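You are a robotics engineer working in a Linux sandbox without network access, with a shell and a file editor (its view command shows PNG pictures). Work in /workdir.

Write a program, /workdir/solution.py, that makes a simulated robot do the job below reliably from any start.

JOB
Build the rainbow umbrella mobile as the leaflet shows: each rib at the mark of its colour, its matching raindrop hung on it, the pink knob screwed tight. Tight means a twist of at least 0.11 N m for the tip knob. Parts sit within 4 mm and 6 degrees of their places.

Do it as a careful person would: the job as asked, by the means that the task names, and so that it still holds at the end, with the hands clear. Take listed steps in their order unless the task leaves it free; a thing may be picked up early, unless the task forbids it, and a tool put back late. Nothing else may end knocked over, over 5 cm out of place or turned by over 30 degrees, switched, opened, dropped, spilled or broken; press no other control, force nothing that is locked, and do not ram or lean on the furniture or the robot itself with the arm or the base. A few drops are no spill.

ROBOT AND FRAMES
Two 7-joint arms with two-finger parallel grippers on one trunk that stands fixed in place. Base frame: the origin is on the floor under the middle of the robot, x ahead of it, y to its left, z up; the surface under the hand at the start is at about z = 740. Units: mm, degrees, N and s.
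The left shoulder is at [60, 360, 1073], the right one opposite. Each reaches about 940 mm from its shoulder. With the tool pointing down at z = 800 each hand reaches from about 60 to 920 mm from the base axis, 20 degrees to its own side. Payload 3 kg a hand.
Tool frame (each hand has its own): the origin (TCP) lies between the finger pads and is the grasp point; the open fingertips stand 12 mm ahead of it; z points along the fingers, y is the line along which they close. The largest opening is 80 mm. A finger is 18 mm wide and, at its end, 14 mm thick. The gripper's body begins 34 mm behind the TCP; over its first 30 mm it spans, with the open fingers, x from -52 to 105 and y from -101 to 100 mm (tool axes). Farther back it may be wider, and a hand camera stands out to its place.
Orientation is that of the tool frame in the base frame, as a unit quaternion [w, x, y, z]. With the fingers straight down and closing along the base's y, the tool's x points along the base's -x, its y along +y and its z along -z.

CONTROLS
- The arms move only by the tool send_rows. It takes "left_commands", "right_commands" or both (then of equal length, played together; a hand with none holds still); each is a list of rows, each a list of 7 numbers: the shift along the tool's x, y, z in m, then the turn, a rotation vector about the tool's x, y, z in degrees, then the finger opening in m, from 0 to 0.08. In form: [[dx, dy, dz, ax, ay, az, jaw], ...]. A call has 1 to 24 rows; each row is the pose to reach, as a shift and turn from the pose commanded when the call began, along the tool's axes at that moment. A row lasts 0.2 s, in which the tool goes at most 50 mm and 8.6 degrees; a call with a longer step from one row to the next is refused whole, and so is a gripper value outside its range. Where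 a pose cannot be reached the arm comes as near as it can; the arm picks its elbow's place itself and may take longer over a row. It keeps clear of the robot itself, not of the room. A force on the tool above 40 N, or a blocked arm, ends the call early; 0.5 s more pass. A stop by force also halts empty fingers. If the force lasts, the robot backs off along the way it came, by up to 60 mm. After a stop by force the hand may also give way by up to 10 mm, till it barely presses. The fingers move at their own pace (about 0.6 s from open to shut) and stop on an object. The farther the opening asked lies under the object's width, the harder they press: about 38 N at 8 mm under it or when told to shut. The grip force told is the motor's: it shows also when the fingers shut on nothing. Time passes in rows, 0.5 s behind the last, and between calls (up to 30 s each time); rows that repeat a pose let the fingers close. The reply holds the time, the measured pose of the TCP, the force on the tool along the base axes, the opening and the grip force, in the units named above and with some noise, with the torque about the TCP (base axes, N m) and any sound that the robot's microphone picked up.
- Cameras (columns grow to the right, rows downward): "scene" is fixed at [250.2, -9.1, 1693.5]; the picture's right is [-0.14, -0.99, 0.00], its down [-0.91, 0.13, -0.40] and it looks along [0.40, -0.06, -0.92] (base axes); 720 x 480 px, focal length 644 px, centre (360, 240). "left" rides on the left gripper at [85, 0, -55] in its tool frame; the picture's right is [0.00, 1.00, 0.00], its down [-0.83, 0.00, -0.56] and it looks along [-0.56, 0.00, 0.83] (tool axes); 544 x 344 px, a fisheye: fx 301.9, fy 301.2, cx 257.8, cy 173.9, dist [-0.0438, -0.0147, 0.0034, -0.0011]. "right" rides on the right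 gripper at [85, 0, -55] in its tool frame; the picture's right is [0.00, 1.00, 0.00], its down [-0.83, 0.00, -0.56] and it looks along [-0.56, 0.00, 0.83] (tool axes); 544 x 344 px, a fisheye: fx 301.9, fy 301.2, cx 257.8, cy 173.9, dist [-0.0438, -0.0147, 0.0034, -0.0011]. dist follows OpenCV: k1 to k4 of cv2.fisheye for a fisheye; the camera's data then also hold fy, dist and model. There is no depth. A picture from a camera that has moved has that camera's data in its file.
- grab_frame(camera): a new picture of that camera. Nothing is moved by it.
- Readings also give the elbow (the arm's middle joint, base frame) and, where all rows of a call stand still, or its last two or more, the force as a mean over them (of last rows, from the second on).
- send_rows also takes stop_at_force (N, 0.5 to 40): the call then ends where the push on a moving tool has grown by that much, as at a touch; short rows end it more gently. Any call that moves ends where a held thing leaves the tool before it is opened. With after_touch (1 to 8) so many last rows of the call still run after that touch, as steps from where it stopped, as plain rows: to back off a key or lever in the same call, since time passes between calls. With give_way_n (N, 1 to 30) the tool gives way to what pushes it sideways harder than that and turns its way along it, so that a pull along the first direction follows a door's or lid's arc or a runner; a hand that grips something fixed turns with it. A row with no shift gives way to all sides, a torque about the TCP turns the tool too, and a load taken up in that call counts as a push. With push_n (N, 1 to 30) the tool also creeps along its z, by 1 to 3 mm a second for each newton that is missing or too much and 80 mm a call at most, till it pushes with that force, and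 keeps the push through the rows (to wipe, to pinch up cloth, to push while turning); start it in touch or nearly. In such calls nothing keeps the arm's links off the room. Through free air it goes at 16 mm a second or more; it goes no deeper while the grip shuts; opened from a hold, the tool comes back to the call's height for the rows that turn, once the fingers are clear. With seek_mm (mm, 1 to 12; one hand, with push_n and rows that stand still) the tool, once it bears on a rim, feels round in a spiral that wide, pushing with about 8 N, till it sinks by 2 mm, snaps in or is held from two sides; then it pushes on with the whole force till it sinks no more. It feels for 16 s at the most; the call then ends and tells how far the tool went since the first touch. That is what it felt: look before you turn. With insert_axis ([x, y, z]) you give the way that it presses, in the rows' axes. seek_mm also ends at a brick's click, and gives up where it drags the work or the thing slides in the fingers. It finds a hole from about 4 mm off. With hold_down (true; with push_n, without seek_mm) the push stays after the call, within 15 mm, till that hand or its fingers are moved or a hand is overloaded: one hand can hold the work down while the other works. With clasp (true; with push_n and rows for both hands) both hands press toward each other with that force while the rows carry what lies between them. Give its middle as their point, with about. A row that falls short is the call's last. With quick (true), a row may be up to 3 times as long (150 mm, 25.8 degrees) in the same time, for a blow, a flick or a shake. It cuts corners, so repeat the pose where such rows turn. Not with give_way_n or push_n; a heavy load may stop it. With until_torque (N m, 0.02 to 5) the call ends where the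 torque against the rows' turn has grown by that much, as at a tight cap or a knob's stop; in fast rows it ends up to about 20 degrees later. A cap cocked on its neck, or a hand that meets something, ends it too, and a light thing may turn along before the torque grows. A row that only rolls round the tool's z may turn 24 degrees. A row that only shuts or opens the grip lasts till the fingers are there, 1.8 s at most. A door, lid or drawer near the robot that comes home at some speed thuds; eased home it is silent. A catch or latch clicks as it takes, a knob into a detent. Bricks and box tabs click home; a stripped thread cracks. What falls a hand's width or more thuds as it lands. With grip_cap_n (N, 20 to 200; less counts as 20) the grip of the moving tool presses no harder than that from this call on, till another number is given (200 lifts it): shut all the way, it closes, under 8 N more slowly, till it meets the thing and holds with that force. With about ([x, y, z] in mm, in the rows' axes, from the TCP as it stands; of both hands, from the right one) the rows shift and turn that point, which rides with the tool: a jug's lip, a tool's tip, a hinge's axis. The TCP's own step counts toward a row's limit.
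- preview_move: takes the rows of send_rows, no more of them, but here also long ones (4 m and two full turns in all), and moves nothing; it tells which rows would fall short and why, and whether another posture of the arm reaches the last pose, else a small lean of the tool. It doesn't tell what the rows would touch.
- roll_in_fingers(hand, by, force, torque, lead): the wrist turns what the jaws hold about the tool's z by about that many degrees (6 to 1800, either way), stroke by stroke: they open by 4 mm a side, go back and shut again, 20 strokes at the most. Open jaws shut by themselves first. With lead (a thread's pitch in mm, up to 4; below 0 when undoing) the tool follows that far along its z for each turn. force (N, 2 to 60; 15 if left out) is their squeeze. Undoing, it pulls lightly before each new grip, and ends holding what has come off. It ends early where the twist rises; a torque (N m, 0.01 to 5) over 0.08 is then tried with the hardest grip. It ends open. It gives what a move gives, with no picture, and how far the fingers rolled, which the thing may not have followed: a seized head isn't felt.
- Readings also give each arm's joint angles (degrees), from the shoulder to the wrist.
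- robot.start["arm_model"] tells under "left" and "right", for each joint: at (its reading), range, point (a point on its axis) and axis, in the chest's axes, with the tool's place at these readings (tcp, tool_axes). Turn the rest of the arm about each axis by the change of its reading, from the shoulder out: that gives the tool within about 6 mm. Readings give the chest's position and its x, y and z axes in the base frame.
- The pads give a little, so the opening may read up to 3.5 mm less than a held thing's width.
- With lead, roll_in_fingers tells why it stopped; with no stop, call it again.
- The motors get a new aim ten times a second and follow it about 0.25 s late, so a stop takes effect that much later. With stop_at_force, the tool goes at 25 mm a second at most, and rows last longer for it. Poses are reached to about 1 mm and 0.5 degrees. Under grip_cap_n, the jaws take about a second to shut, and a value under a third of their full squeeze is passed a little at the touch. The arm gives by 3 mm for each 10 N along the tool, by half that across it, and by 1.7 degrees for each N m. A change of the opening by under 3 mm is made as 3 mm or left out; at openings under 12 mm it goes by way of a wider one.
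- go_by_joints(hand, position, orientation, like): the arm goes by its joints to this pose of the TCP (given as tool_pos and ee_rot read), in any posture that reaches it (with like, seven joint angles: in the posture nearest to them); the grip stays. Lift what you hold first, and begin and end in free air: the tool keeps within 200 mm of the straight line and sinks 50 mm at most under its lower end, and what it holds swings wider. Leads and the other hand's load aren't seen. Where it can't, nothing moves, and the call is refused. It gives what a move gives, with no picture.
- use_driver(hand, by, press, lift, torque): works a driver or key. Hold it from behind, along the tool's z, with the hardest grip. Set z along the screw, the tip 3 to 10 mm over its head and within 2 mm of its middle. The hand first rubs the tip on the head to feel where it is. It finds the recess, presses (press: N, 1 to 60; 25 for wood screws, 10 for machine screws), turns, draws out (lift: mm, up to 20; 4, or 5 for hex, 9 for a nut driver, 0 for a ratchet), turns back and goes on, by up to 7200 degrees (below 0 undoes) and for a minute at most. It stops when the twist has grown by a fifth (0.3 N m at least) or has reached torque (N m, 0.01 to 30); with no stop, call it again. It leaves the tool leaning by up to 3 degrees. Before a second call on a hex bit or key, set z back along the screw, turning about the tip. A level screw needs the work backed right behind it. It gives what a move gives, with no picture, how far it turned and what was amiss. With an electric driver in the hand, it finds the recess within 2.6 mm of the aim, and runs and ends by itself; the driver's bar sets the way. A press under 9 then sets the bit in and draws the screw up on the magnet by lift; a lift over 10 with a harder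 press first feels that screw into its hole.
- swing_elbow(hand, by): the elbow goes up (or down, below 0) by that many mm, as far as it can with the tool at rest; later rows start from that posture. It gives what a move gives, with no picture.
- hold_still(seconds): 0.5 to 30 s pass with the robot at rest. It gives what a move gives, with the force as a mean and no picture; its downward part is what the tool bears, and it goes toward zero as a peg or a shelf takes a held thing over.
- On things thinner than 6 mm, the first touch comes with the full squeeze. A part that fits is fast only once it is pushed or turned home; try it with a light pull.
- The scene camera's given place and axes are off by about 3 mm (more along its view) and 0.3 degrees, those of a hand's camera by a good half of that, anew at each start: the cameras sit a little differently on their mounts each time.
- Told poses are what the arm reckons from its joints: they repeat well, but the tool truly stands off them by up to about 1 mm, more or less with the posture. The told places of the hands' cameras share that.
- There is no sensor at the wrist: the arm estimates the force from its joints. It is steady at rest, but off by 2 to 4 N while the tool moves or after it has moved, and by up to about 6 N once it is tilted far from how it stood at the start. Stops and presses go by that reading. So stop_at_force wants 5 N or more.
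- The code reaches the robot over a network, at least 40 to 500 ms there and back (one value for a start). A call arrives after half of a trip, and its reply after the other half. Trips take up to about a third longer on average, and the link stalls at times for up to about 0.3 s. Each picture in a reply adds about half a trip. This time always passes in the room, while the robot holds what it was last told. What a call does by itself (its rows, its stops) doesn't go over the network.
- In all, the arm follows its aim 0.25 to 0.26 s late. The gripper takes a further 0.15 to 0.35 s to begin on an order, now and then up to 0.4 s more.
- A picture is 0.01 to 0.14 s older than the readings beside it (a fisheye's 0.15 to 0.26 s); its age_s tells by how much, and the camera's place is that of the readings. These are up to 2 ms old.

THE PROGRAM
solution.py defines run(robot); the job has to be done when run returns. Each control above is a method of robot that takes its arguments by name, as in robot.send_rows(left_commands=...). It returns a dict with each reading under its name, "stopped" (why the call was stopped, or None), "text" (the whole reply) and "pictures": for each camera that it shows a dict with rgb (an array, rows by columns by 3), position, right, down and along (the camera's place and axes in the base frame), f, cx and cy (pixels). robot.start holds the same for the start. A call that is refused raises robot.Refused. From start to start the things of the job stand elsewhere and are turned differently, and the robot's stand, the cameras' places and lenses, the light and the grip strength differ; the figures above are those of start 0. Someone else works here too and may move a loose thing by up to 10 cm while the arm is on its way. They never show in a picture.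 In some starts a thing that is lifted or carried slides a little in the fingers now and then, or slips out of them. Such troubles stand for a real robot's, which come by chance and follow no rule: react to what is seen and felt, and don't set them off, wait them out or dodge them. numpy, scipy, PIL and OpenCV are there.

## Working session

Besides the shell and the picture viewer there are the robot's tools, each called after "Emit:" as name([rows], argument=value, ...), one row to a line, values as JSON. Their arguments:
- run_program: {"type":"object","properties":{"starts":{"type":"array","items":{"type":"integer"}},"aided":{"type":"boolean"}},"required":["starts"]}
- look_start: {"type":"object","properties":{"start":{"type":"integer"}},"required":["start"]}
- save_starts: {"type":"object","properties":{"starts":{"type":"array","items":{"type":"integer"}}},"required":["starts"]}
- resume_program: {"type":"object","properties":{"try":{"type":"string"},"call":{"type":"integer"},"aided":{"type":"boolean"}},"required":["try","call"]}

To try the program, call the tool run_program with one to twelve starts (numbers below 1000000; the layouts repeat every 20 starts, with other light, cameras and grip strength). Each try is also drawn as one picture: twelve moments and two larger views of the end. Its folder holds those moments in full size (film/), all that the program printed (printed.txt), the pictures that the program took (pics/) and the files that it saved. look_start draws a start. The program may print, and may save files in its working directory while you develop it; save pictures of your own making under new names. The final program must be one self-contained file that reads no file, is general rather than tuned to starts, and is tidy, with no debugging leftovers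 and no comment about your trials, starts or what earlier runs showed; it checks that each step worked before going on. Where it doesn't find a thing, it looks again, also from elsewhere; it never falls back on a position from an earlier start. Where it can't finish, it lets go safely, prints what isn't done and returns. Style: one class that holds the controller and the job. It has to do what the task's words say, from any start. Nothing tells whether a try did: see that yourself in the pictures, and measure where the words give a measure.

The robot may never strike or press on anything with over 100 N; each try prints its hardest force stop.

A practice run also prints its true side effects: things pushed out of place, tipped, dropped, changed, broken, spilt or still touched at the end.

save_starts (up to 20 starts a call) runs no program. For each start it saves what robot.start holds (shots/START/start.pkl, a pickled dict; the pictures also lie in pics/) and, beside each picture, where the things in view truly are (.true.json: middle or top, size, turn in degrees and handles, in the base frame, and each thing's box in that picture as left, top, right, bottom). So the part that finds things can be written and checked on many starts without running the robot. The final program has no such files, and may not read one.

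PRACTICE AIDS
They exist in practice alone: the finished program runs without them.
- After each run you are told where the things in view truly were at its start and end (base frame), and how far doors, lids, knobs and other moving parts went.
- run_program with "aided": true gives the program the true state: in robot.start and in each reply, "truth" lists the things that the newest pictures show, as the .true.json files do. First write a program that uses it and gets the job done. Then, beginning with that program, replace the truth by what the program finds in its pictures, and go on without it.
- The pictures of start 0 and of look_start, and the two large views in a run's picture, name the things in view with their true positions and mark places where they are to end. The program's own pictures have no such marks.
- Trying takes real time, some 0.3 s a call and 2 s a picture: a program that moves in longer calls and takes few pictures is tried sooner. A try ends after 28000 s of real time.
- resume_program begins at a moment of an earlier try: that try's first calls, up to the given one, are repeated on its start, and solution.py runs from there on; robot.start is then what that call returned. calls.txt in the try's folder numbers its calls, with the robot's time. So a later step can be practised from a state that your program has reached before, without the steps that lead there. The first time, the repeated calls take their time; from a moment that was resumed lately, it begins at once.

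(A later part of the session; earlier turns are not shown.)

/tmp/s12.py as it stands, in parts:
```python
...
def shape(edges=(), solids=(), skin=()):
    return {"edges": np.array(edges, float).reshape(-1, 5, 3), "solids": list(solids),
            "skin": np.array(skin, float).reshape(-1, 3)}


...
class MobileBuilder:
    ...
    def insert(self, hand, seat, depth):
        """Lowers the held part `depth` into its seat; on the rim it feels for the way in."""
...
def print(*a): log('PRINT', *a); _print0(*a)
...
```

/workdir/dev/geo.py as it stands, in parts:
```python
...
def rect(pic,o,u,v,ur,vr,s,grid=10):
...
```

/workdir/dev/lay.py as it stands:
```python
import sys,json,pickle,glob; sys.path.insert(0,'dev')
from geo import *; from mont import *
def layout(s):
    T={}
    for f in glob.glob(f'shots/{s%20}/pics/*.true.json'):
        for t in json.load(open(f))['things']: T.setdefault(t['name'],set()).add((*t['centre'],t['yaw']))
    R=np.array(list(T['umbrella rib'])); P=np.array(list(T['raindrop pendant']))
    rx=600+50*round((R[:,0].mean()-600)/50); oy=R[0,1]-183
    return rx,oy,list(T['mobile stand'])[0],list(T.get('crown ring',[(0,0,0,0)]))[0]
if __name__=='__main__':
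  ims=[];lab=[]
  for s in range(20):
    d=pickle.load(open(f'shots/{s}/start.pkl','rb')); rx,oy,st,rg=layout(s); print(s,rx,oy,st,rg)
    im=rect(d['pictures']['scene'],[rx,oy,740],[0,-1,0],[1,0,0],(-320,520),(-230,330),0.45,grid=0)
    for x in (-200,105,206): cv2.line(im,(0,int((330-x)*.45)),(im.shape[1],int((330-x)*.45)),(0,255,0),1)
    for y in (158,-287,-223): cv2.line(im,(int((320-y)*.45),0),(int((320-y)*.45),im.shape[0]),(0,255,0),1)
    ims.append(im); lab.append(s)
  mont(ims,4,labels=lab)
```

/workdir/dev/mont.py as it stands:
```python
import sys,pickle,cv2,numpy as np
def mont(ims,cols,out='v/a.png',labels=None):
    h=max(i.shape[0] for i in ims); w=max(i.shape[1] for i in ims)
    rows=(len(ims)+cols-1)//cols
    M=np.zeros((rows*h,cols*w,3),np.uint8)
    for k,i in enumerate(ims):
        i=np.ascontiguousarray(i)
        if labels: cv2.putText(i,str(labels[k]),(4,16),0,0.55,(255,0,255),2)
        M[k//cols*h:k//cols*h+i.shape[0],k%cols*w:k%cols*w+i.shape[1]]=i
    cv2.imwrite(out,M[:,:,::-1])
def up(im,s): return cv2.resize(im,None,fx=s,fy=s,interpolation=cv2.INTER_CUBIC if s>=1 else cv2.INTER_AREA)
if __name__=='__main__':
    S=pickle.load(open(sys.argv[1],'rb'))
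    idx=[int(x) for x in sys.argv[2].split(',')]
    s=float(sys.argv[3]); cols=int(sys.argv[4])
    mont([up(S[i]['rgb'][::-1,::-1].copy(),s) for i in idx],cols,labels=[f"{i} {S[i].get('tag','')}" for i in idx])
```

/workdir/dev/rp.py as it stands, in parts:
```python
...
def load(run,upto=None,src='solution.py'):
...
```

View /workdir/v/a.png

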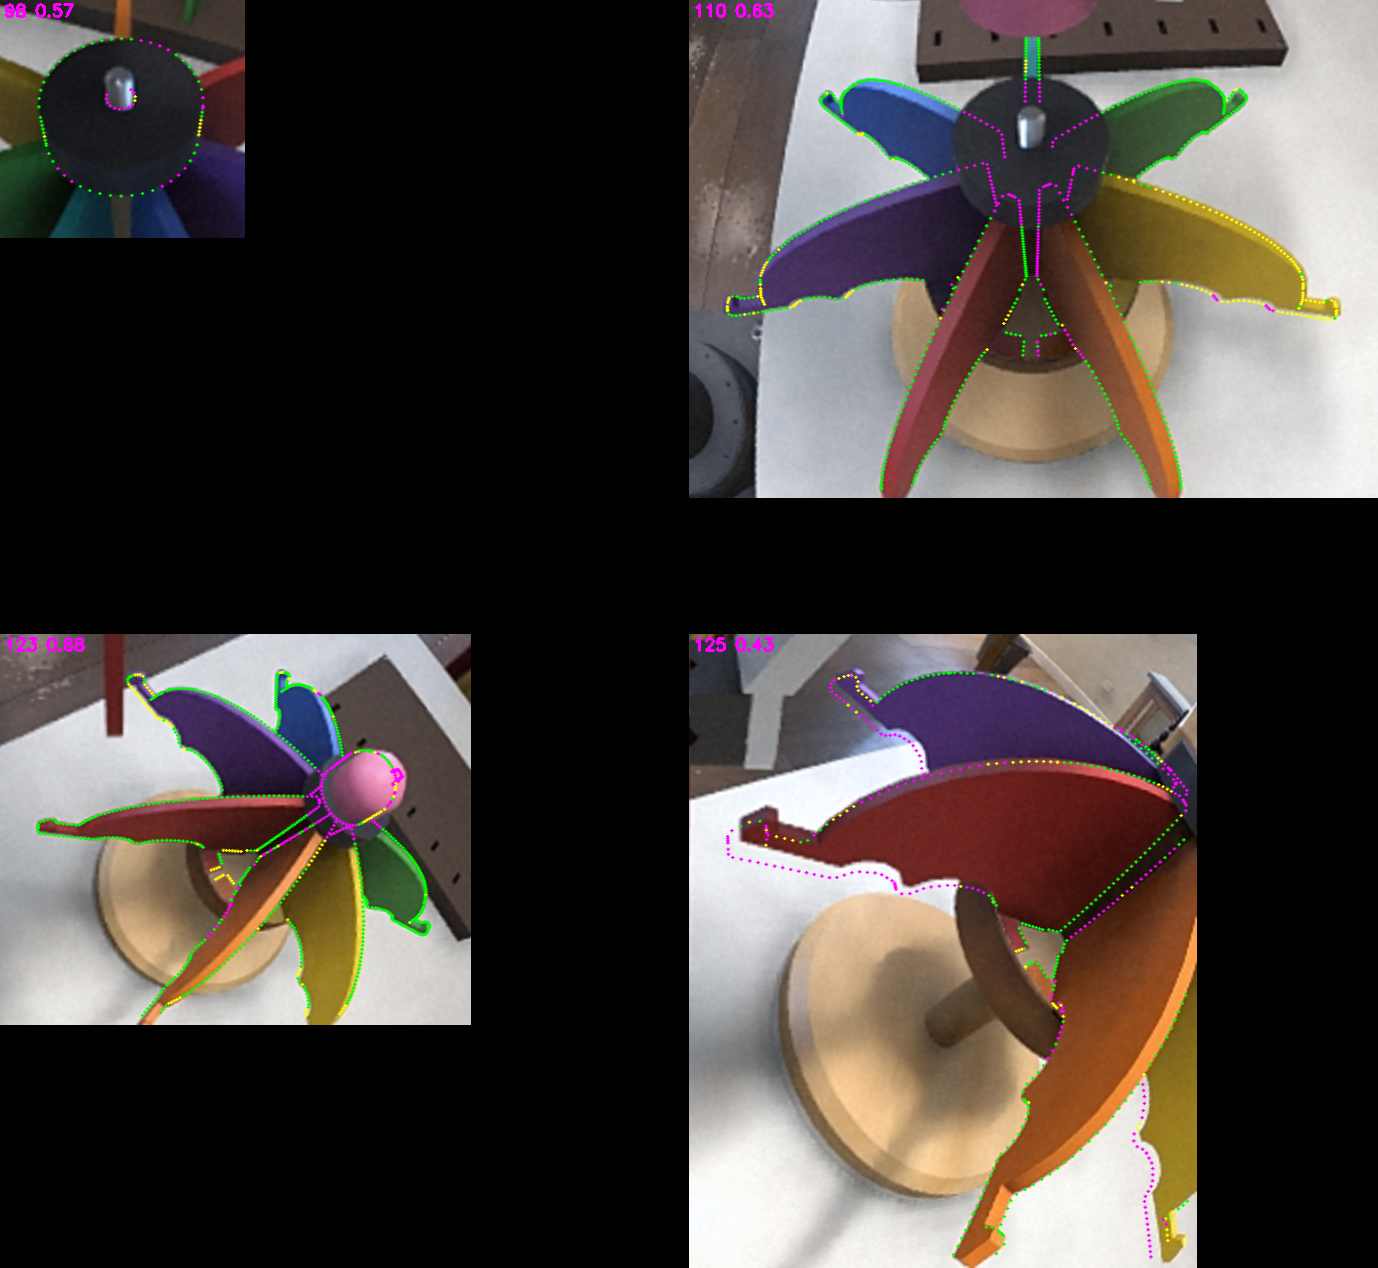

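```bash
cd /workdir && awk '/===== mount_rib green/,/===== mount_rib teal/' runs/012_start116/log.txt | cut -c1-200 | head -60; awk '/===== screw_knob/,/===== hang_raindrop red/' runs/012_start116/log.txt | cut -c1-250 | head -60
```

```text
===== mount_rib green rib
#83 send l 21  p [612.5  61.4 855.5] F [-0.1 -0.2 -0.4] M 0.01 w 18.7 t 164.9 
#84 picture left
   fit63 rib 3 x4 v1 d [-1.39 -1.88 -1.3   0.05 -0.    0.75] share 0.92 n 460 at [615.2  43.3 756.4  90.1   0.    0. ]
   fit64 rib 3 x1 v1 d [-0.07  0.23 -0.05  0.26  0.2  -0.05] share 0.98 n 124 at [615.   43.2 756.4  90.1   0.2   0.3]
#85 send l 13 {'stop_at_force': 8.0} p [615.7  60.2 805.8] F [-1.1  0.1 -0.9] M 0.07 w 18.7 t 168.4 
#86 send l 2  p [618.4  60.8 806.3] F [ 5.2 -0.6 -0.4] M -0.02 w 3.8 t 170.0 
#87 send l 4  p [618.3  60.9 830. ] F [-1.4 -1.5 -1.8] M -0.04 w 3.6 t 171.5 
#88 send l 14  p [ 604.3  -31.4 1015.1] F [-2.3  0.3 -1.7] M -0.04 w 3.6 t 175.1 
#89 send l 13  p [ 583.  -172.2 1015.3] F [-2.1  0.1 -0.7] M 0.1 w 3.6 t 178.5 
#90 picture left
   fit65 stand None x4 v1 d [-0.95 -1.02  0.41 -0.05  0.   -0.64] share 0.79 n 357 at [ 599.4 -136.3  828.4   79.8    0.    -0.1]
   fit66 stand None x1 v1 d [ 0.03 -0.23  0.07 -0.   -0.    0.32] share 0.94 n 83 at [ 599.6 -136.3  828.5   80.1    0.    -0.1]
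   far end [ 0.18 -0.    0.02]
#91 send l 5  p [ 583.  -171.6  918.4] F [-2.5 -0.2 -1. ] M -0.07 w 3.6 t 180.4 
#92 picture left
   fit67 stand None x4 v1 d [-0.31  0.54  0.91  0.01  0.   -0.28] share 0.69 n 222 at [ 599.  -136.5  828.9   79.9    0.     0. ]
   fit68 stand None x1 v1 d [-0.08 -0.04 -0.09  0.   -0.    0.39] share 0.94 n 101 at [ 599.1 -136.6  828.8   80.2    0.     0. ]
   far end [-0. -0. -0.]
#93 send l 5  p [ 577.4 -167.6  899. ] F [-0.3  0.  -0.7] M 0.02 w 3.6 t 182.4 
#94 send l 3  p [ 577.4 -167.6  898.9] F [-0.5  1.  -0.3] M 0.08 w 3.6 t 183.7 
#95 send l 3  p [ 576.4 -167.4  898.3] F [-0.4  0.6 -0.4] M -0.13 w 3.6 t 184.9 
#96 send l 16 {'stop_at_force': 7.0} p [ 577.6 -167.5  888.4] F [-0.4  0.3 -0.4] M 0.16 w 3.6 t 187.8 STOP stopped in row 11 (left hand): the force on the tool changed by as much as was asked; the 
PRINT green rib: the green rib did not go in
#97 send l 13  p [ 576.8 -167.4 1015.1] F [-1.  -0.4 -1.7] M 0.09 w 3.6 t 191.1 
#98 send l 4  p [ 576.6 -167.4 1040.3] F [-0.7 -0.7 -0.9] M -0.02 w 3.6 t 192.6 
#99 send l 3  p [ 583.6 -172.6 1015.2] F [-1.4 -0.3  0.1] M 0.08 w 3.6 t 193.9 
#100 picture left
   fit69 stand None x4 v1 d [ 0.49 -0.07  0.36 -0.06 -0.01 -0.41] share 0.78 n 349 at [ 599.2 -136.1  828.4   79.8   -0.    -0.1]
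   fit70 stand None x1 v1 d [-0.06 -0.23  0.07 -0.   -0.    0.33] share 0.99 n 83 at [ 599.4 -136.2  828.4   80.2   -0.    -0.1]
   far end [0.13 0.   0.01]
#101 send l 5  p [ 584.  -171.6  917.9] F [-0.6  0.2  0.7] M -0.18 w 3.6 t 195.8 
#102 picture left
   fit71 stand None x4 v1 d [-0.26  0.3   1.19  0.01 -0.01 -0.29] share 0.74 n 240 at [ 599.1 -136.4  829.2   79.9   -0.     0. ]
   fit72 stand None x1 v1 d [-0.07 -0.03  0.02 -0.   -0.    0.27] share 0.95 n 101 at [ 599.1 -136.5  829.2   80.1   -0.     0. ]
   far end [0.38 0.   0.04]
#103 send l 5  p [ 576.9 -167.1  899.4] F [-1.4 -0.3  2.5] M 0.01 w 3.6 t 197.8 
#104 send l 16 {'stop_at_force': 7.0} p [ 577.7 -167.4  888.3] F [-0.4  1.5  0.5] M 0.08 w 3.6 t 200.9 STOP stopped in row 12 (left hand): the force on the tool changed by as much as was asked; the 
PRINT green rib: the green rib did not go in
#105 send l 13  p [ 576.6 -166.4 1014.4] F [-1.7  0.3 -2.4] M -0.04 w 3.6 t 204.2 
#106 send l 2  p [ 576.6 -166.5 1014.5] F [-1.8  0.2 -2.3] M -0.04 w 39.7 t 205.6 
     text: heard: thud
===== mount_rib teal rib
===== screw_knob knob
#176 send r 18  p [ 589.8 -469.5  961. ] F [-0.6 -0.6 -0.4] M 0.05 w 38.4 t 344.9 STOP stopped in row 12 (right hand): the arm was blocked; the commanded pose is now the measure
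     text: the right forearm leant on something, up to 29 N | stops so far: 1
PRINT knob: the right hand did not get where it should
#177 send r 9  p [ 590.3 -478.1  962.1] F [-0.7  0.3  0.4] M -0.01 w 38.4 t 347.3 STOP stopped in row 3 (right hand): the arm was blocked (forearm on something outside); the com
     text: the right forearm leant on something, up to 48 N | hardest press of base, trunk or arm so far: 48 N | stops so far: 2
PRINT knob: the right hand did not get where it should
===== hang_raindrop red raindrop
```

```bash
cd /workdir && ls runs/012_start116 runs/012_start116/film; cat > /tmp/a.py <<'E'
import pickle,numpy as np
np.set_printoptions(suppress=True,precision=3,linewidth=200)
rec=pickle.load(open('runs/012_start116/rec.pkl','rb'))
for i in (84,85,86,87,92,96):
    r=rec[i][2]; print(i,r.get('left_tool_pos'),r.get('left_ee_rot'),r.get('left_joint angles'))
    t=r.get('truth'); 
    if t and i in (84,92,86): print([ (x['name'],x['centre'],x['yaw']) for x in (t if isinstance(t,list) else sum(t.values(),[])) if 'rib' in x['name']])
for i in list(range(11,26))+[174,175,176,177]:
    r=rec[i][2]; print(i,rec[i][0],r.get('right_tool_pos'),r.get('right_ee_rot'),r.get('right_elbow'),r.get('right_joint angles'))
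print(rec[176][2]['text'])
E
python3 /tmp/a.py
```

```text
runs/012_start116:
calls.txt
film
film.png
log.txt
pics
printed.txt
rec.pkl
solution.py
states.pkl

runs/012_start116/film:
00_0s.png
01_31s.png
02_60s.png
03_87s.png
04_114s.png
05_149s.png
06_191s.png
07_240s.png
08_299s.png
09_376s.png
10_463s.png
11_570s.png
84 None None None
[('umbrella rib', [610.0, -74.0, 849.0], 80.0), ('umbrella rib', [558.0, -89.0, 849.0], 132.0), ('umbrella rib', [537.0, -139.0, 849.0], -177.0), ('umbrella rib', [615.0, 83.0, 779.0], 90.0), ('umbrella rib', [720.0, 83.0, 779.0], 90.0), ('umbrella rib', [580.0, 83.0, 779.0], 90.0), ('umbrella rib', [685.0, 83.0, 779.0], 90.0)]
85 [615.7, 60.2, 805.8] [-0.036, 0.706, 0.706, -0.041] [21.6, 38.4, 6.6, 103.5, -1.2, 43.6, -62.0]
86 [618.4, 60.8, 806.3] [-0.029, 0.705, 0.708, -0.037] [21.7, 38.3, 6.3, 103.8, -1.4, 42.5, -61.7]
[('umbrella rib', [610.0, -74.0, 849.0], 80.0), ('umbrella rib', [558.0, -89.0, 849.0], 132.0), ('umbrella rib', [537.0, -139.0, 849.0], -177.0), ('umbrella rib', [616.0, 84.0, 780.0], 91.0), ('umbrella rib', [720.0, 83.0, 779.0], 90.0), ('umbrella rib', [580.0, 83.0, 779.0], 90.0), ('umbrella rib', [685.0, 83.0, 779.0], 90.0)]
87 [618.3, 60.9, 830.0] [-0.036, 0.706, 0.706, -0.042] [21.2, 36.1, 6.9, 103.4, -1.1, 46.2, -62.1]
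92 None None None
[('umbrella rib', [610.0, -74.0, 849.0], 80.0), ('umbrella rib', [558.0, -89.0, 849.0], 132.0), ('umbrella rib', [537.0, -139.0, 849.0], -177.0), ('umbrella rib', [569.0, -191.0, 892.0], -126.0), ('umbrella rib', [720.0, 83.0, 779.0], 90.0), ('umbrella rib', [580.0, 83.0, 779.0], 90.0), ('umbrella rib', [685.0, 83.0, 779.0], 90.0)]
96 [577.6, -167.5, 888.4] [0.005, -0.456, 0.89, 0.004] [51.5, 46.2, -8.0, 76.8, 6.1, 57.7, 97.0]
11 send_rows [573.8, -216.0, 804.5] [0.001, 0.383, 0.924, -0.004] [270.0, -337.0, 1322.0] [1.0, 25.9, 13.3, 129.5, -14.3, 26.1, 71.0]
12 grab_frame None None None None
13 send_rows [620.5, -236.5, 805.4] [0.001, 0.61, 0.792, -0.001] [288.0, -342.0, 1306.1] [0.6, 30.0, 11.2, 121.3, -11.4, 29.7, 95.5]
14 grab_frame None None None None
15 send_rows [644.6, -247.0, 806.3] [-0.002, 0.608, 0.794, 0.002] [297.9, -346.0, 1296.0] [-0.5, 32.4, 11.1, 116.6, -10.7, 31.9, 92.9]
16 grab_frame None None None None
17 send_rows [644.0, -246.8, 755.7] [-0.002, 0.608, 0.794, 0.002] [322.0, -342.1, 1266.9] [1.2, 39.0, 9.0, 114.8, -11.9, 27.1, 93.8]
18 send_rows [643.9, -246.8, 755.7] [0.0, 0.608, 0.794, -0.002] [322.0, -339.8, 1267.0] [1.7, 39.0, 8.6, 114.6, -12.2, 27.5, 94.2]
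19 send_rows [613.5, -403.0, 960.3] [0.002, -0.132, 0.991, 0.001] [190.0, -383.9, 1371.9] [-20.8, 9.5, 16.7, 124.5, -3.5, 46.3, -17.2]
20 send_rows [587.7, -529.8, 769.9] [0.004, -0.704, 0.71, 0.002] [274.2, -470.9, 1294.1] [-31.5, 33.1, 12.1, 124.1, -14.9, 24.2, -97.2]
21 grab_frame None None None None
22 send_rows [589.3, -531.5, 756.5] [0.025, 0.708, -0.705, 0.025] [287.1, -457.9, 1286.9] [-25.6, 34.5, 6.5, 123.5, -20.3, 21.9, -91.6]
23 send_rows [589.3, -531.5, 756.5] [0.025, 0.708, -0.705, 0.025] [287.1, -457.9, 1286.9] [-25.6, 34.5, 6.5, 123.5, -20.3, 21.9, -91.6]
24 send_rows [751.3, -95.5, 925.3] [0.001, 0.713, -0.702, 0.001] [334.0, -302.1, 1240.0] [5.8, 45.4, 21.5, 75.4, -17.2, 62.5, -61.5]
25 grab_frame None None None None
174 send_rows [597.6, -136.5, 951.4] [0.001, -0.647, 0.762, 0.003] [264.0, -433.0, 1317.9] [-40.5, 34.1, 68.5, 116.6, -38.5, 56.2, -32.7]
175 grab_frame None None None None
176 send_rows [589.8, -469.5, 961.0] [0.002, -0.614, 0.789, -0.001] [150.9, -533.0, 1334.8] [-86.8, 31.3, 78.9, 125.1, -38.4, 54.8, -61.1]
177 send_rows [590.3, -478.1, 962.1] [0.001, -0.617, 0.787, -0.002] [152.0, -519.9, 1341.9] [-86.0, 28.3, 76.9, 125.0, -35.3, 53.4, -64.3]
clock: 344.9
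left_tool_pos: [338.4, 397.8, 1132.9]
left_ee_rot: [-0.001, -0.002, 1.0, 0.002]
left_ft_force: [-0.9, -0.3, -0.4]
left_moment: [-0.07, 0.02, -0.06]
left_grip_width: 39.7
left_grip_force: 0.0
left_joint angles: [-14.7, -52.6, 5.5, 153.1, 4.2, 79.4, -12.0]
left_elbow: [-133.1, 300.9, 1330.0]
right_tool_pos: [589.8, -469.5, 961.0]
right_ee_rot: [0.002, -0.614, 0.789, -0.001]
right_ft_force: [-0.6, -0.6, -0.4]
right_moment: [-0.01, -0.02, 0.05]
right_grip_width: 38.4
right_grip_force: 0.2
right_joint angles: [-86.8, 31.3, 78.9, 125.1, -38.4, 54.8, -61.1]
right_elbow: [150.9, -533.0, 1334.8]
right joints allow a turn about the tool's z of: [200.0, -160.0]
the right forearm leant on something, up to 29 N
chest position: [0.4, 0.5, 1072.9]
chest axes: [[1.0, -0.0001, -0.0002], [0.0001, 1.0, -0.0005], [0.0002, 0.0005, 1.0]]
stops so far: 1
stopped in row 12 (right hand): the arm was blocked; the commanded pose is now the measured one
```

View /workdir/runs/012_start116/film.png

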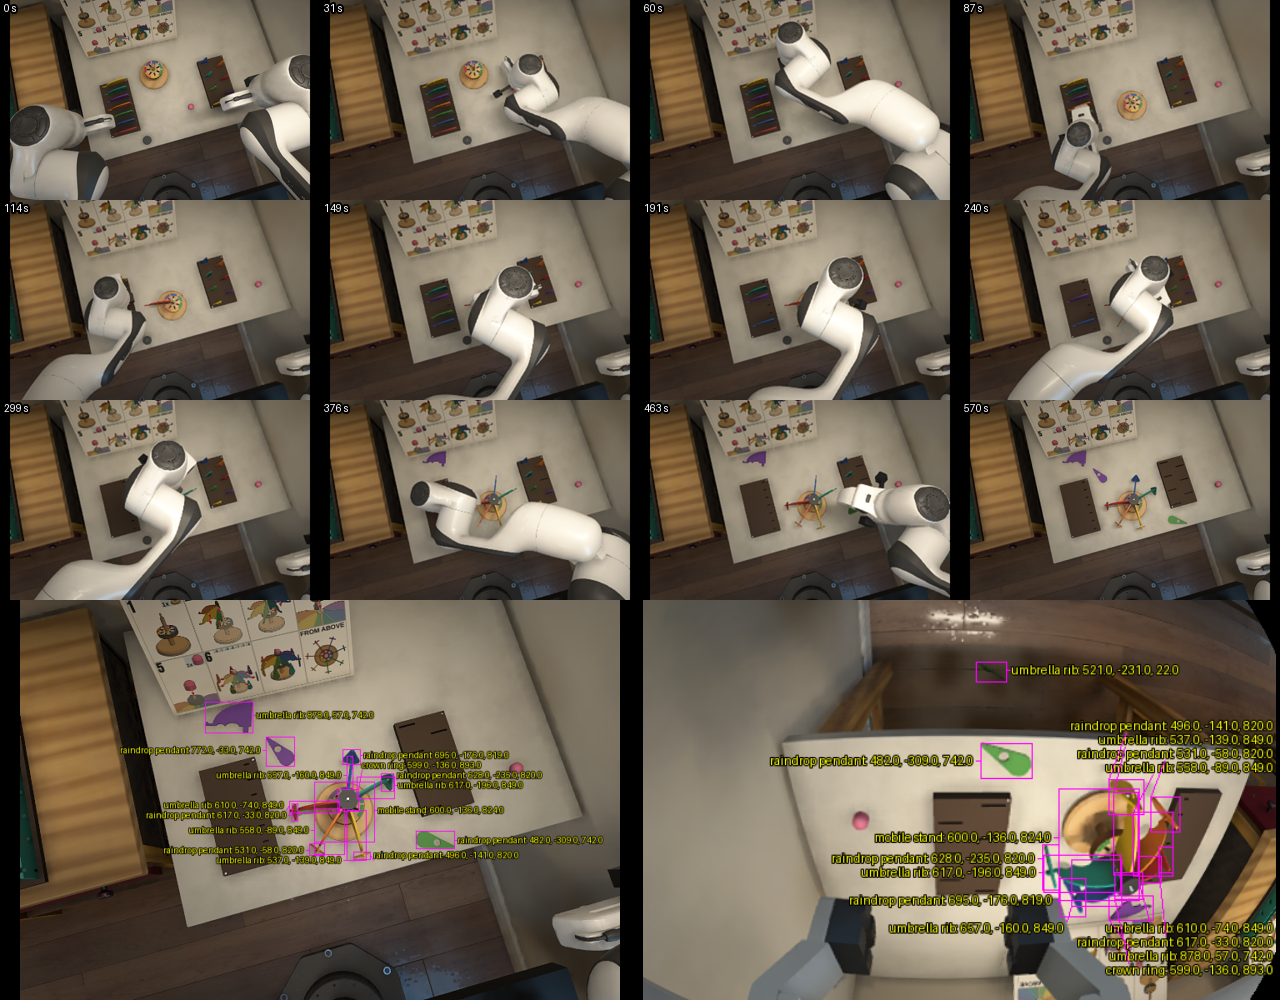

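```bash
cd /workdir && cat > /tmp/a.py <<'E'
import sys,pickle; sys.path.insert(0,'dev')
from geo import *; from mont import *
from lay import layout
ims=[];lab=[]
for s in range(20):
    d=pickle.load(open(f'shots/{s}/start.pkl','rb')); rx,oy,st,rg=layout(s)
    im=rect(d['pictures']['scene'],[600,0,740],[0,-1,0],[1,0,0],(-600,900),(-450,450),0.26,grid=0)
    for y in (-400,-500,-600,-700,400): cv2.line(im,(int((600-y)*.26),0),(int((600-y)*.26),im.shape[0]),(0,255,0),1)
    ims.append(im); lab.append(f'{s} {oy:.0f}')
mont(ims,4,labels=lab)
E
python3 /tmp/a.py
```

```text
(no output)
```

View /workdir/v/a.png

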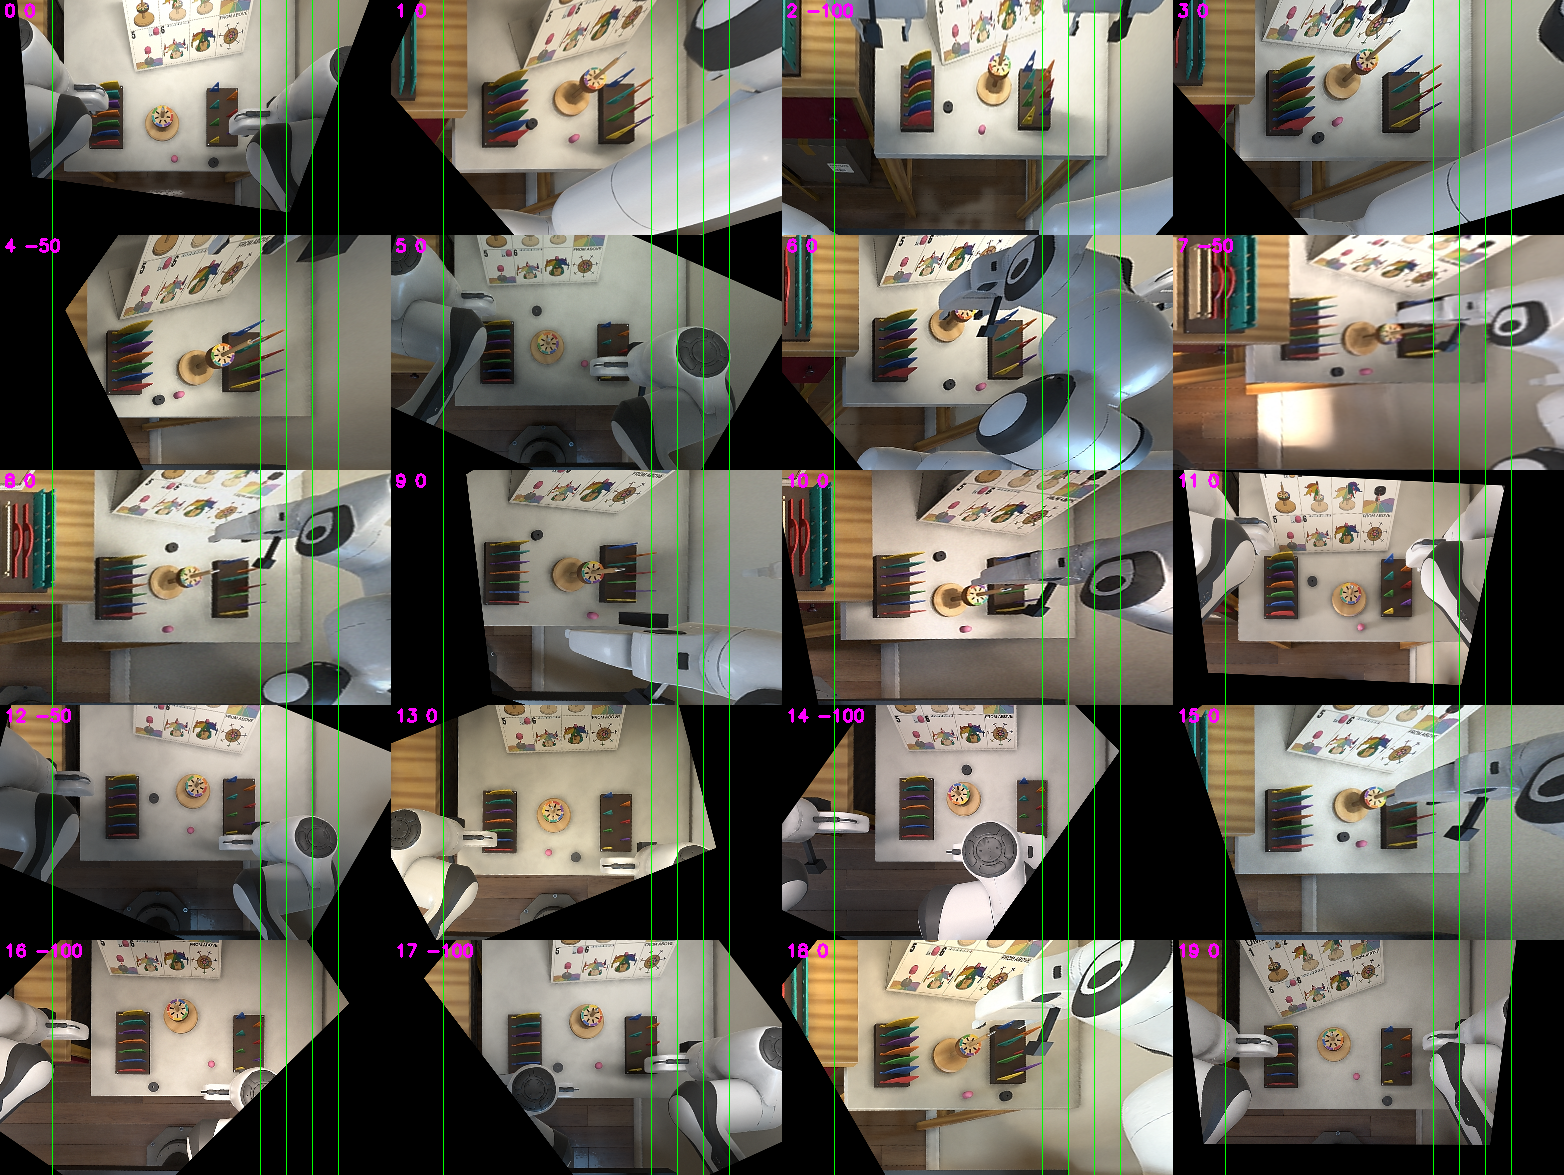

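```bash
cd /workdir && cat > /tmp/a.py <<'E'
import pickle,numpy as np,sys
import matplotlib; matplotlib.use('Agg')
E
python3 /tmp/a.py; cat > /tmp/a.py <<'E'
import pickle,numpy as np,sys
from scipy.spatial.transform import Rotation as R
for run in ['012_start116','012_start109','012_start111']:
    rec=pickle.load(open(f'runs/{run}/rec.pkl','rb'))
    for h,sy in (('left',360),('right',-360)):
        out=[];last=None
        for i,(n,kw,r) in enumerate(rec):
            if h+'_elbow' not in r: continue
            e=np.array(r[h+'_elbow']); p=np.array(r[h+'_tool_pos']); d=p[:2]-[60,sy]; d/=np.linalg.norm(d)
            off=np.cross(d,e[:2]-[60,sy])
            if last is None or abs(off-last)>25: out.append(f"#{i}:{off:.0f}@({p[0]:.0f},{p[1]:.0f},{p[2]:.0f})j7={r[h+'_joint angles'][6]:.0f}"); last=off
        print(run,h,' '.join(out))
print(rec[0][2]['arm_model']['right'])
E
python3 /tmp/a.py 2>&1 | grep -v Warn | cut -c1-1500
```

```text
  off=np.cross(d,e[:2]-[60,sy])
012_start116 left #0:-1@(555,160,1064)j7=22 #3:24@(620,109,1060)j7=22 #74:-7@(562,-145,1015)j7=47 #83:18@(612,61,856)j7=-62 #89:-16@(583,-172,1015)j7=98 #107:16@(671,-17,979)j7=-10 #114:47@(617,-171,1015)j7=-200 #160:-33@(338,398,1134)j7=-12 #276:33@(583,-91,1095)j7=-73 #278:-27@(339,400,1129)j7=-12
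012_start116 right #0:1@(519,-338,1054)j7=2 #11:-35@(574,-216,804)j7=71 #35:81@(340,-399,1131)j7=-20 #161:-126@(484,8,804)j7=69 #172:-156@(598,-136,902)j7=-30 #183:-95@(638,-244,1014)j7=-21 #184:-66@(619,1,1014)j7=62 #201:-120@(672,-225,960)j7=-7 #202:-157@(713,-385,869)j7=-64 #207:-58@(505,-32,1014)j7=19 #209:-115@(504,-33,867)j7=36 #220:-166@(554,-322,869)j7=-52 #225:-128@(458,-144,1015)j7=-28 #227:47@(459,-144,861)j7=-51 #235:19@(476,-142,895)j7=-47 #237:-119@(617,-322,870)j7=-62 #242:-159@(518,-249,1015)j7=-111 #252:-114@(680,-322,869)j7=-64 #257:-74@(637,-269,1015)j7=-13 #259:-118@(637,-271,859)j7=-9 #273:-89@(725,-188,1014)j7=-44 #275:-15@(598,-256,1020)j7=14 #280:-92@(728,-191,1015)j7=-43 #287:-120@(702,-179,862)j7=-41 #298:-36@(719,-61,1015)j7=-82 #302:-2@(722,-58,1027)j7=-87 #305:-35@(718,-61,1003)j7=-84 #308:140@(340,-400,1130)j7=-28
012_start109 left #0:4@(637,218,1104)j7=14 #3:31@(620,110,1060)j7=23 #31:-1@(544,159,854)j7=-61 #48:28@(649,159,856)j7=-64 #54:70@(610,-70,1015)j7=-198 #66:42@(691,60,960)j7=-125 #71:15@(754,160,830)j7=-71 #73:52@(627,-42,1015)j7=-153 #101:22@(719,160,855)j7=-71 #163:50@(588,-35,950)j7=-52 #165:-34@(340,400,1131)j7=-13 #248:14@(574,9,1095)j7=-85 #250:-27@(339,400,1130)j7=-12
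012_start109 right #0:11@(486,-264,1049)j7=11 #8:-17@(620,-230,1060)j7=12 #171:13@(589,-429,806)j7=-146 #181:-20@(590,-35,920)j7=-48 #184:12@(589,-40,911)j7=105 #186:-13@(589,-39,914)j7=25 #188:-42@(588,-40,913)j7=-59 #205:19@(511,-157,1016)j7=-140 #207:-17@(510,-154,860)j7=-152 #209:18@(510,-155,1015)j7=-140 #213:-15@(508,-154,860)j7=-151 #215:17@(508,-154,1015)j7=-138 #217:-16@(715,-285,874)j7=-80 #263:23@(452,-46,1013)j7=-41 #265:-33@(452,-46,860)j7=-5 #267:25@(453,-45,1015)j7=-40 #271:-18@(454,-45,903)j7=-17 #272:24@(453,-45,1016)j7=-40
012_start111 left #0:-6@(509,175,1077)j7=22 #3:25@(620,110,1060)j7=22 #41:-5@(494,159,857)j7=-60 #59:-36@(598,159,857)j7=-78 #65:-5@(586,-40,1015)j7=-162 #76:-50@(704,159,857)j7=-83 #91:-18@(546,4,1015)j7=-62 #102:-49@(668,159,855)j7=-82 #107:-17@(514,-12,1016)j7=-8 #119:-43@(529,160,806)j7=-79 #138:-15@(594,67,1015)j7=-6 #178:164@(341,402,1128)j7=15 #252:115@(533,7,1094)j7=-65 #254:155@(341,401,1130)j7=14 #261:107@(533,8,1097)j7=-67 #263:150@(339,399,1130)j7=14 #331:95@(533,8,1095)j7=-69 #333:147@(340,400,1128)j7=13
012_start111 right #0:9@(496,-290,1079)j7=8 #8:-18@(620,-230,1060)j7=12 #13:-43@(450,-122,756)j7=48 #15:6@(502,-305,960)j7=-47 #21:-32@(623,65,802)j7=-46 #26:-2@(659,-430,770)j7=-96 #32:-28@(556,-77,876)j7=-57 #40:4@(340,-399,1130)j7=-8 #183:-24@(547,-37,961)j7=-48 #246:62@(486,-168,1015)j7=-160 #250:116@(518,-163,1017)j7=-66 #251:154@(548,-157,1020)j7=-3 #256:111@(516,-163,1018)j7=-72 #257:57@(487,-168,1015)j7=-159 #259:107@(519,-163,1018)j7=-64 #260:144@(548,-158,1020)j7=-2 #265:103@(516,-164,1017)j7=-72 #266:56@(486,-170,1015)j7=-160 #268:-26@(489,-172,865)j7=-163 #270:58@(489,-172,1015)j7=-160 #272:-69@(663,-286,872)j7=-69 #277:-42@(608,-166,1016)j7=-15 #279:-80@(608,-165,867)j7=-12 #295:-25@(651,45,1015)j7=-86 #297:-51@(653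,49,863)j7=-84 #299:-15@(652,49,1014)j7=-88 #302:-56@(631,-223,872)j7=-65 #307:-28@(540,99,1014)j7=56 #323:-78@(695,-223,871)j7=-63 #328:-9@(434,36,1016)j7=14 #337:-59@(431,34,902)j7=30 #338:-7@(432,33,1014)j7=14 #342:-73@(431,33,859)j7=37 #344:-5@(430,33,1015)j7=14 #348:-34@(536,-288,822)j7=-72 #351:178@(467,83,1015)j7=1 #353:210@(468,83,941)j7=8 #355:178@(467,84,1015)j7=1 #359:210@(468,83,941)j7=7 #361:179@(467,84,1016)j7=1 #363:40@(338,-400,1132)j7=-14
{'at': [4.09, -18.68, 4.72, 137.49, 1.71, 61.13, 7.75], 'range': [[-164.0, 164.0], [-99.0, 99.0], [-164.0, 164.0], [6.0, 174.0], [-164.0, 164.0], [-33.0, 179.0], [-209.0, 119.0]], 'point': [[60.0, -360.0, 0.0], [60.0, -360.0, 0.0], [-40.9, -367.2, 299.4], [36.3, -354.9, 325.7], [408.6, -301.9, 212.6], [408.6, -301.9, 212.6], [495.9, -290.0, 105.6]], 'axis': [[0.0, 0.0, 1.0], [-0.0714, 0.9975, 0.0], [-0.3194, -0.0229, 0.9473], [-0.1488, 0.9885, -0.0263], [0.8678, 0.1178, -0.4827], [-0.1346, 0.9909, -0.0001], [0.0002, -0.0001, -1.0]], 'slides': [False, False, False, False, False, False, False], 'tcp': [495.9, -290.0, 5.6], 'tool_axes': [[-1.0, 0.0003, -0.0002], [0.0003, 1.0, -0.0001], [0.0002, -0.0001, -1.0]]}Traceback (most recent call last):
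  File "/tmp/a.py", line 2, in <module>
    import matplotlib; matplotlib.use('Agg')
    ^^^^^^^^^^^^^^^^^
ModuleNotFoundError: No module named 'matplotlib'
```

```bash
cd /workdir && cat > /tmp/a.py <<'E'
import pickle,numpy as np
from scipy.spatial.transform import Rotation as R
np.set_printoptions(suppress=True,precision=2,linewidth=200)
rec=pickle.load(open('runs/012_start111/rec.pkl','rb'))
for i in (76,78,79,81,83,84):
    r=rec[i][2]; q=r['left_ee_rot']; print(i,r['left_tool_pos'],R.from_quat([*q[1:],q[0]]).as_matrix().T.ravel(), r['left_ft_force'])
print(rec[78][2]['text'][-600:]); print(rec[83][2]['text'][-400:])
for x in rec[77][2]['truth']: 
    if 'rib' not in x['name']: print(x)
E
python3 /tmp/a.py; python3 dev/rp.py pics 012_start111 77,82,6,4 2 1.3
```

```text
76 [704.2, 159.2, 857.0] [-0.  1. -0.  1. -0. -0. -0. -0. -1.] [1.7, 0.1, 2.2]
78 [704.6, 160.7, 812.3] [ 0.    1.    0.01  1.    0.   -0.   -0.    0.01 -1.  ] [2.3, 0.7, 2.0]
79 [704.6, 160.5, 812.1] [ 0.    1.    0.01  1.    0.    0.    0.    0.01 -1.  ] [2.3, 0.6, 2.0]
81 [704.7, 160.2, 855.3] [ 0.    1.    0.    0.99 -0.   -0.11 -0.11  0.   -0.99] [0.8, 0.1, 1.3]
83 [705.6, 160.3, 827.5] [ 0.    1.   -0.    0.99 -0.   -0.1  -0.1   0.   -0.99] [-0.3, 0.0, 1.4]
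84 [704.6, 160.3, 827.5] [ 0.    1.   -0.    0.99 -0.   -0.1  -0.1   0.   -0.99] [1.3, -0.1, 1.3]
399.2, 1130.1]
right_ee_rot: [-0.001, 0.002, 1.0, 0.002]
right_ft_force: [0.2, 0.7, -0.3]
right_moment: [0.07, 0.01, 0.1]
right_grip_width: 37.8
right_grip_force: 0.1
right_joint angles: [-8.8, -52.0, 0.5, 153.4, 0.6, 78.7, -8.3]
right_elbow: [-136.1, -329.0, 1332.9]
left joints allow a turn about the tool's z of: [160.0, -220.0]
chest position: [-0.1, 0.2, 1073.2]
chest axes: [[1.0, 0.0, 0.0001], [0.0, 1.0, 0.0], [-0.0001, 0.0, 1.0]]
stopped in row 12 (left hand): the force on the tool changed by as much as was asked; the commanded pose now lies on the row's line, as far along as the tool got
, 0.5, 153.4, 0.6, 78.7, -8.3]
right_elbow: [-136.1, -329.0, 1332.9]
left joints allow a turn about the tool's z of: [160.0, -220.0]
chest position: [-0.1, 0.2, 1073.2]
chest axes: [[1.0, 0.0, 0.0001], [0.0, 1.0, 0.0], [-0.0001, 0.0, 1.0]]
stopped in row 9 (left hand): the force on the tool changed by as much as was asked; the commanded pose now lies on the row's line, as far along as the tool got
{'name': 'mobile stand', 'centre': [548.0, -35.0, 824.0], 'size': [130.0, 130.0, 167.0], 'yaw': 174.0, 'tilt': 0, 'foot_top_z': [740.0, 907.0]}
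{'name': 'raindrop pendant', 'centre': [504.0, -223.0, 784.0], 'size': [36.0, 4.0, 83.0], 'yaw': -90.0, 'tilt': 0, 'foot_top_z': [743.0, 826.0]}
{'name': 'raindrop pendant', 'centre': [568.0, -223.0, 784.0], 'size': [36.0, 4.0, 83.0], 'yaw': -90.0, 'tilt': 0, 'foot_top_z': [743.0, 826.0]}
{'name': 'raindrop pendant', 'centre': [632.0, -223.0, 784.0], 'size': [36.0, 4.0, 83.0], 'yaw': -90.0, 'tilt': 0, 'foot_top_z': [743.0, 826.0]}
{'name': 'raindrop pendant', 'centre': [696.0, -223.0, 784.0], 'size': [36.0, 4.0, 83.0], 'yaw': -90.0, 'tilt': 0, 'foot_top_z': [743.0, 826.0]}
{'name': 'raindrop pendant', 'centre': [536.0, -287.0, 784.0], 'size': [36.0, 4.0, 83.0], 'yaw': -90.0, 'tilt': 0, 'foot_top_z': [743.0, 826.0]}
{'name': 'crown ring', 'centre': [659.0, -428.0, 746.0], 'size': [38.0, 36.0, 12.0], 'yaw': -18.0, 'tilt': 0, 'foot_top_z': [740.0, 752.0]}
{'name': 'tip knob', 'centre': [539.0, -429.0, 752.0], 'size': [26.0, 26.0, 24.0], 'yaw': 75.0, 'tilt': 0, 'foot_top_z': [740.0, 764.0]}
{'name': 'leaflet', 'centre': [836.0, -10.0, 873.0], 'size': [420.0, 193.0, 265.0], 'yaw': -88.0, 'tilt': 0, 'foot_top_z': [740.0, 1005.0]}
```

View /workdir/v/a.png

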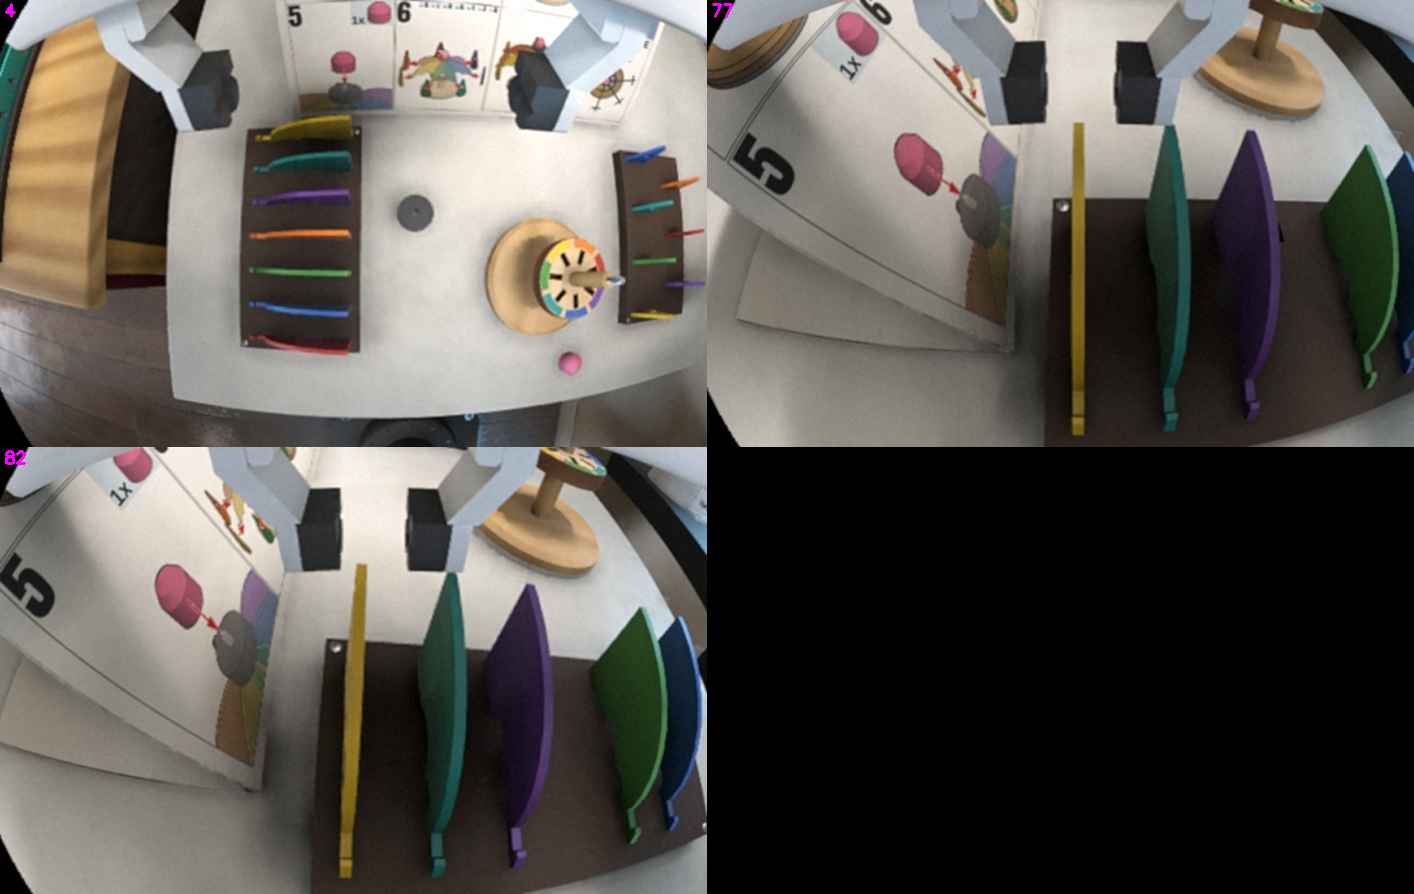

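```bash
cd /workdir && cat > /tmp/a.py <<'E'
import pickle,numpy as np
from scipy.spatial.transform import Rotation as R
np.set_printoptions(suppress=True,precision=2,linewidth=200)
for run in ('012_start109','012_start100'):
    rec=pickle.load(open(f'runs/{run}/rec.pkl','rb'))
    i0=[i for i,r in enumerate(rec) if r[0]=='roll_in_fingers']
    for i in range(i0[0]-1,i0[-1]+12):
        n,kw,r=rec[i]
        st=[(x['centre'],x['yaw']) for x in r.get('truth',[]) if x['name'] in('mobile stand','tip knob')]
        h='right'
        if h+'_ee_rot' in r:
            q=r[h+'_ee_rot']; m=R.from_quat([*q[1:],q[0]]).as_matrix()
            print(i,n[:5],r[h+'_tool_pos'],'yaw %.1f'%np.degrees(np.arctan2(m[1,0],m[0,0])),r[h+'_moment'],r[h+'_grip_force'],r['stopped'] if n[:4]=='roll' else '',r.get('fingers rolled',''))
        else: print(i,st)
    print([l for l in rec[i0[1]][2]['text'].split('\n') if not l.startswith(('left','right_','chest'))])
E
python3 /tmp/a.py
```

```text
180 send_ [589.1, -35.8, 920.4] yaw -94.9 [-0.21, 0.17, -0.08] 26.5  
181 roll_ [590.3, -34.6, 919.7] yaw -94.9 [-0.17, 0.05, 0.02] 0.1 None 360.0
182 [([590.0, -37.0, 824.0], 125.0)]
183 send_ [590.0, -37.0, 915.2] yaw -94.9 [-0.24, 0.05, -0.09] 0.1  
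184 roll_ [589.0, -39.7, 911.3] yaw 104.4 [-0.09, -0.02, -0.02] 0.1 None 1060.0
185 [([590.0, -40.0, 824.0], 121.0)]
186 send_ [588.9, -38.9, 913.7] yaw -170.7 [-0.28, -0.02, 0.01] 0.0  
187 send_ [589.5, -37.3, 915.6] yaw -94.6 [-0.09, -0.01, -0.07] 0.1  
188 roll_ [587.6, -40.1, 912.9] yaw -80.3 [-0.1, -0.01, -0.06] 0.0 the twist at the wrist rose to the torque asked for 740.0
189 [([588.0, -42.0, 824.0], 121.0)]
190 send_ [588.9, -39.5, 915.8] yaw -95.2 [-0.14, -0.07, -0.02] 0.1  
191 send_ [588.1, -39.7, 915.9] yaw -95.1 [-0.11, -0.21, -0.06] 26.9  
192 send_ [588.8, -40.3, 916.0] yaw -103.9 [-0.12, -0.03, 0.23] 26.7  
193 hold_ [588.8, -40.3, 916.0] yaw -104.1 [-0.09, 0.01, 0.16] 27.0  
194 send_ [589.4, -39.5, 915.9] yaw -112.7 [-0.31, 0.1, 0.01] 26.7  
195 hold_ [589.4, -39.5, 915.9] yaw -112.8 [-0.33, 0.04, -0.08] 27.0  
196 send_ [588.4, -39.6, 915.8] yaw -113.4 [-0.32, 0.08, -0.01] 0.0  
197 hold_ [588.4, -39.6, 915.9] yaw -113.4 [-0.33, 0.08, 0.0] 0.0  
198 send_ [588.8, -38.5, 976.2] yaw -113.4 [-0.2, 0.06, -0.11] 0.1  
199 [([591.0, -43.0, 824.0], 118.0)]
['clock: 461.6', 'fingers rolled: 1060.0', 'strokes: 7']
177 send_ [550.4, -38.6, 922.8] yaw -96.6 [0.16, 0.11, 0.01] 36.1  
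178 roll_ [549.5, -39.6, 919.9] yaw -67.2 [-0.13, 0.15, -0.06] 27.7 the grip shut on nothing 150.0
179 [([550.0, -37.0, 824.0], 122.0)]
180 send_ [550.8, -37.0, 916.9] yaw -96.6 [-0.11, 0.0, 0.05] 0.0  
181 send_ [550.3, -36.8, 916.6] yaw -96.6 [-0.1, -0.03, 0.02] 35.8  
182 send_ [550.2, -37.2, 916.6] yaw -105.7 [-0.1, 0.14, 0.04] 36.0  
183 hold_ [550.2, -37.2, 916.6] yaw -105.7 [-0.1, 0.14, 0.02] 36.2  
184 send_ [550.2, -36.7, 916.6] yaw -114.5 [-0.14, -0.06, -0.05] 36.0  
185 hold_ [550.2, -36.7, 916.6] yaw -114.7 [-0.14, -0.05, -0.08] 35.7  
186 send_ [550.4, -37.0, 916.6] yaw -114.7 [-0.13, -0.06, -0.09] 0.1  
187 hold_ [550.4, -36.9, 916.6] yaw -114.7 [-0.14, -0.06, -0.1] 0.1  
188 send_ [550.3, -37.1, 976.4] yaw -114.7 [-0.09, -0.11, -0.1] 0.0  
189 [([550.0, -37.0, 824.0], 122.0)]Traceback (most recent call last):
  File "/tmp/a.py", line 15, in <module>
    print([l for l in rec[i0[1]][2]['text'].split('\n') if not l.startswith(('left','right_','chest'))])
                          ~~^^^
IndexError: list index out of range
```

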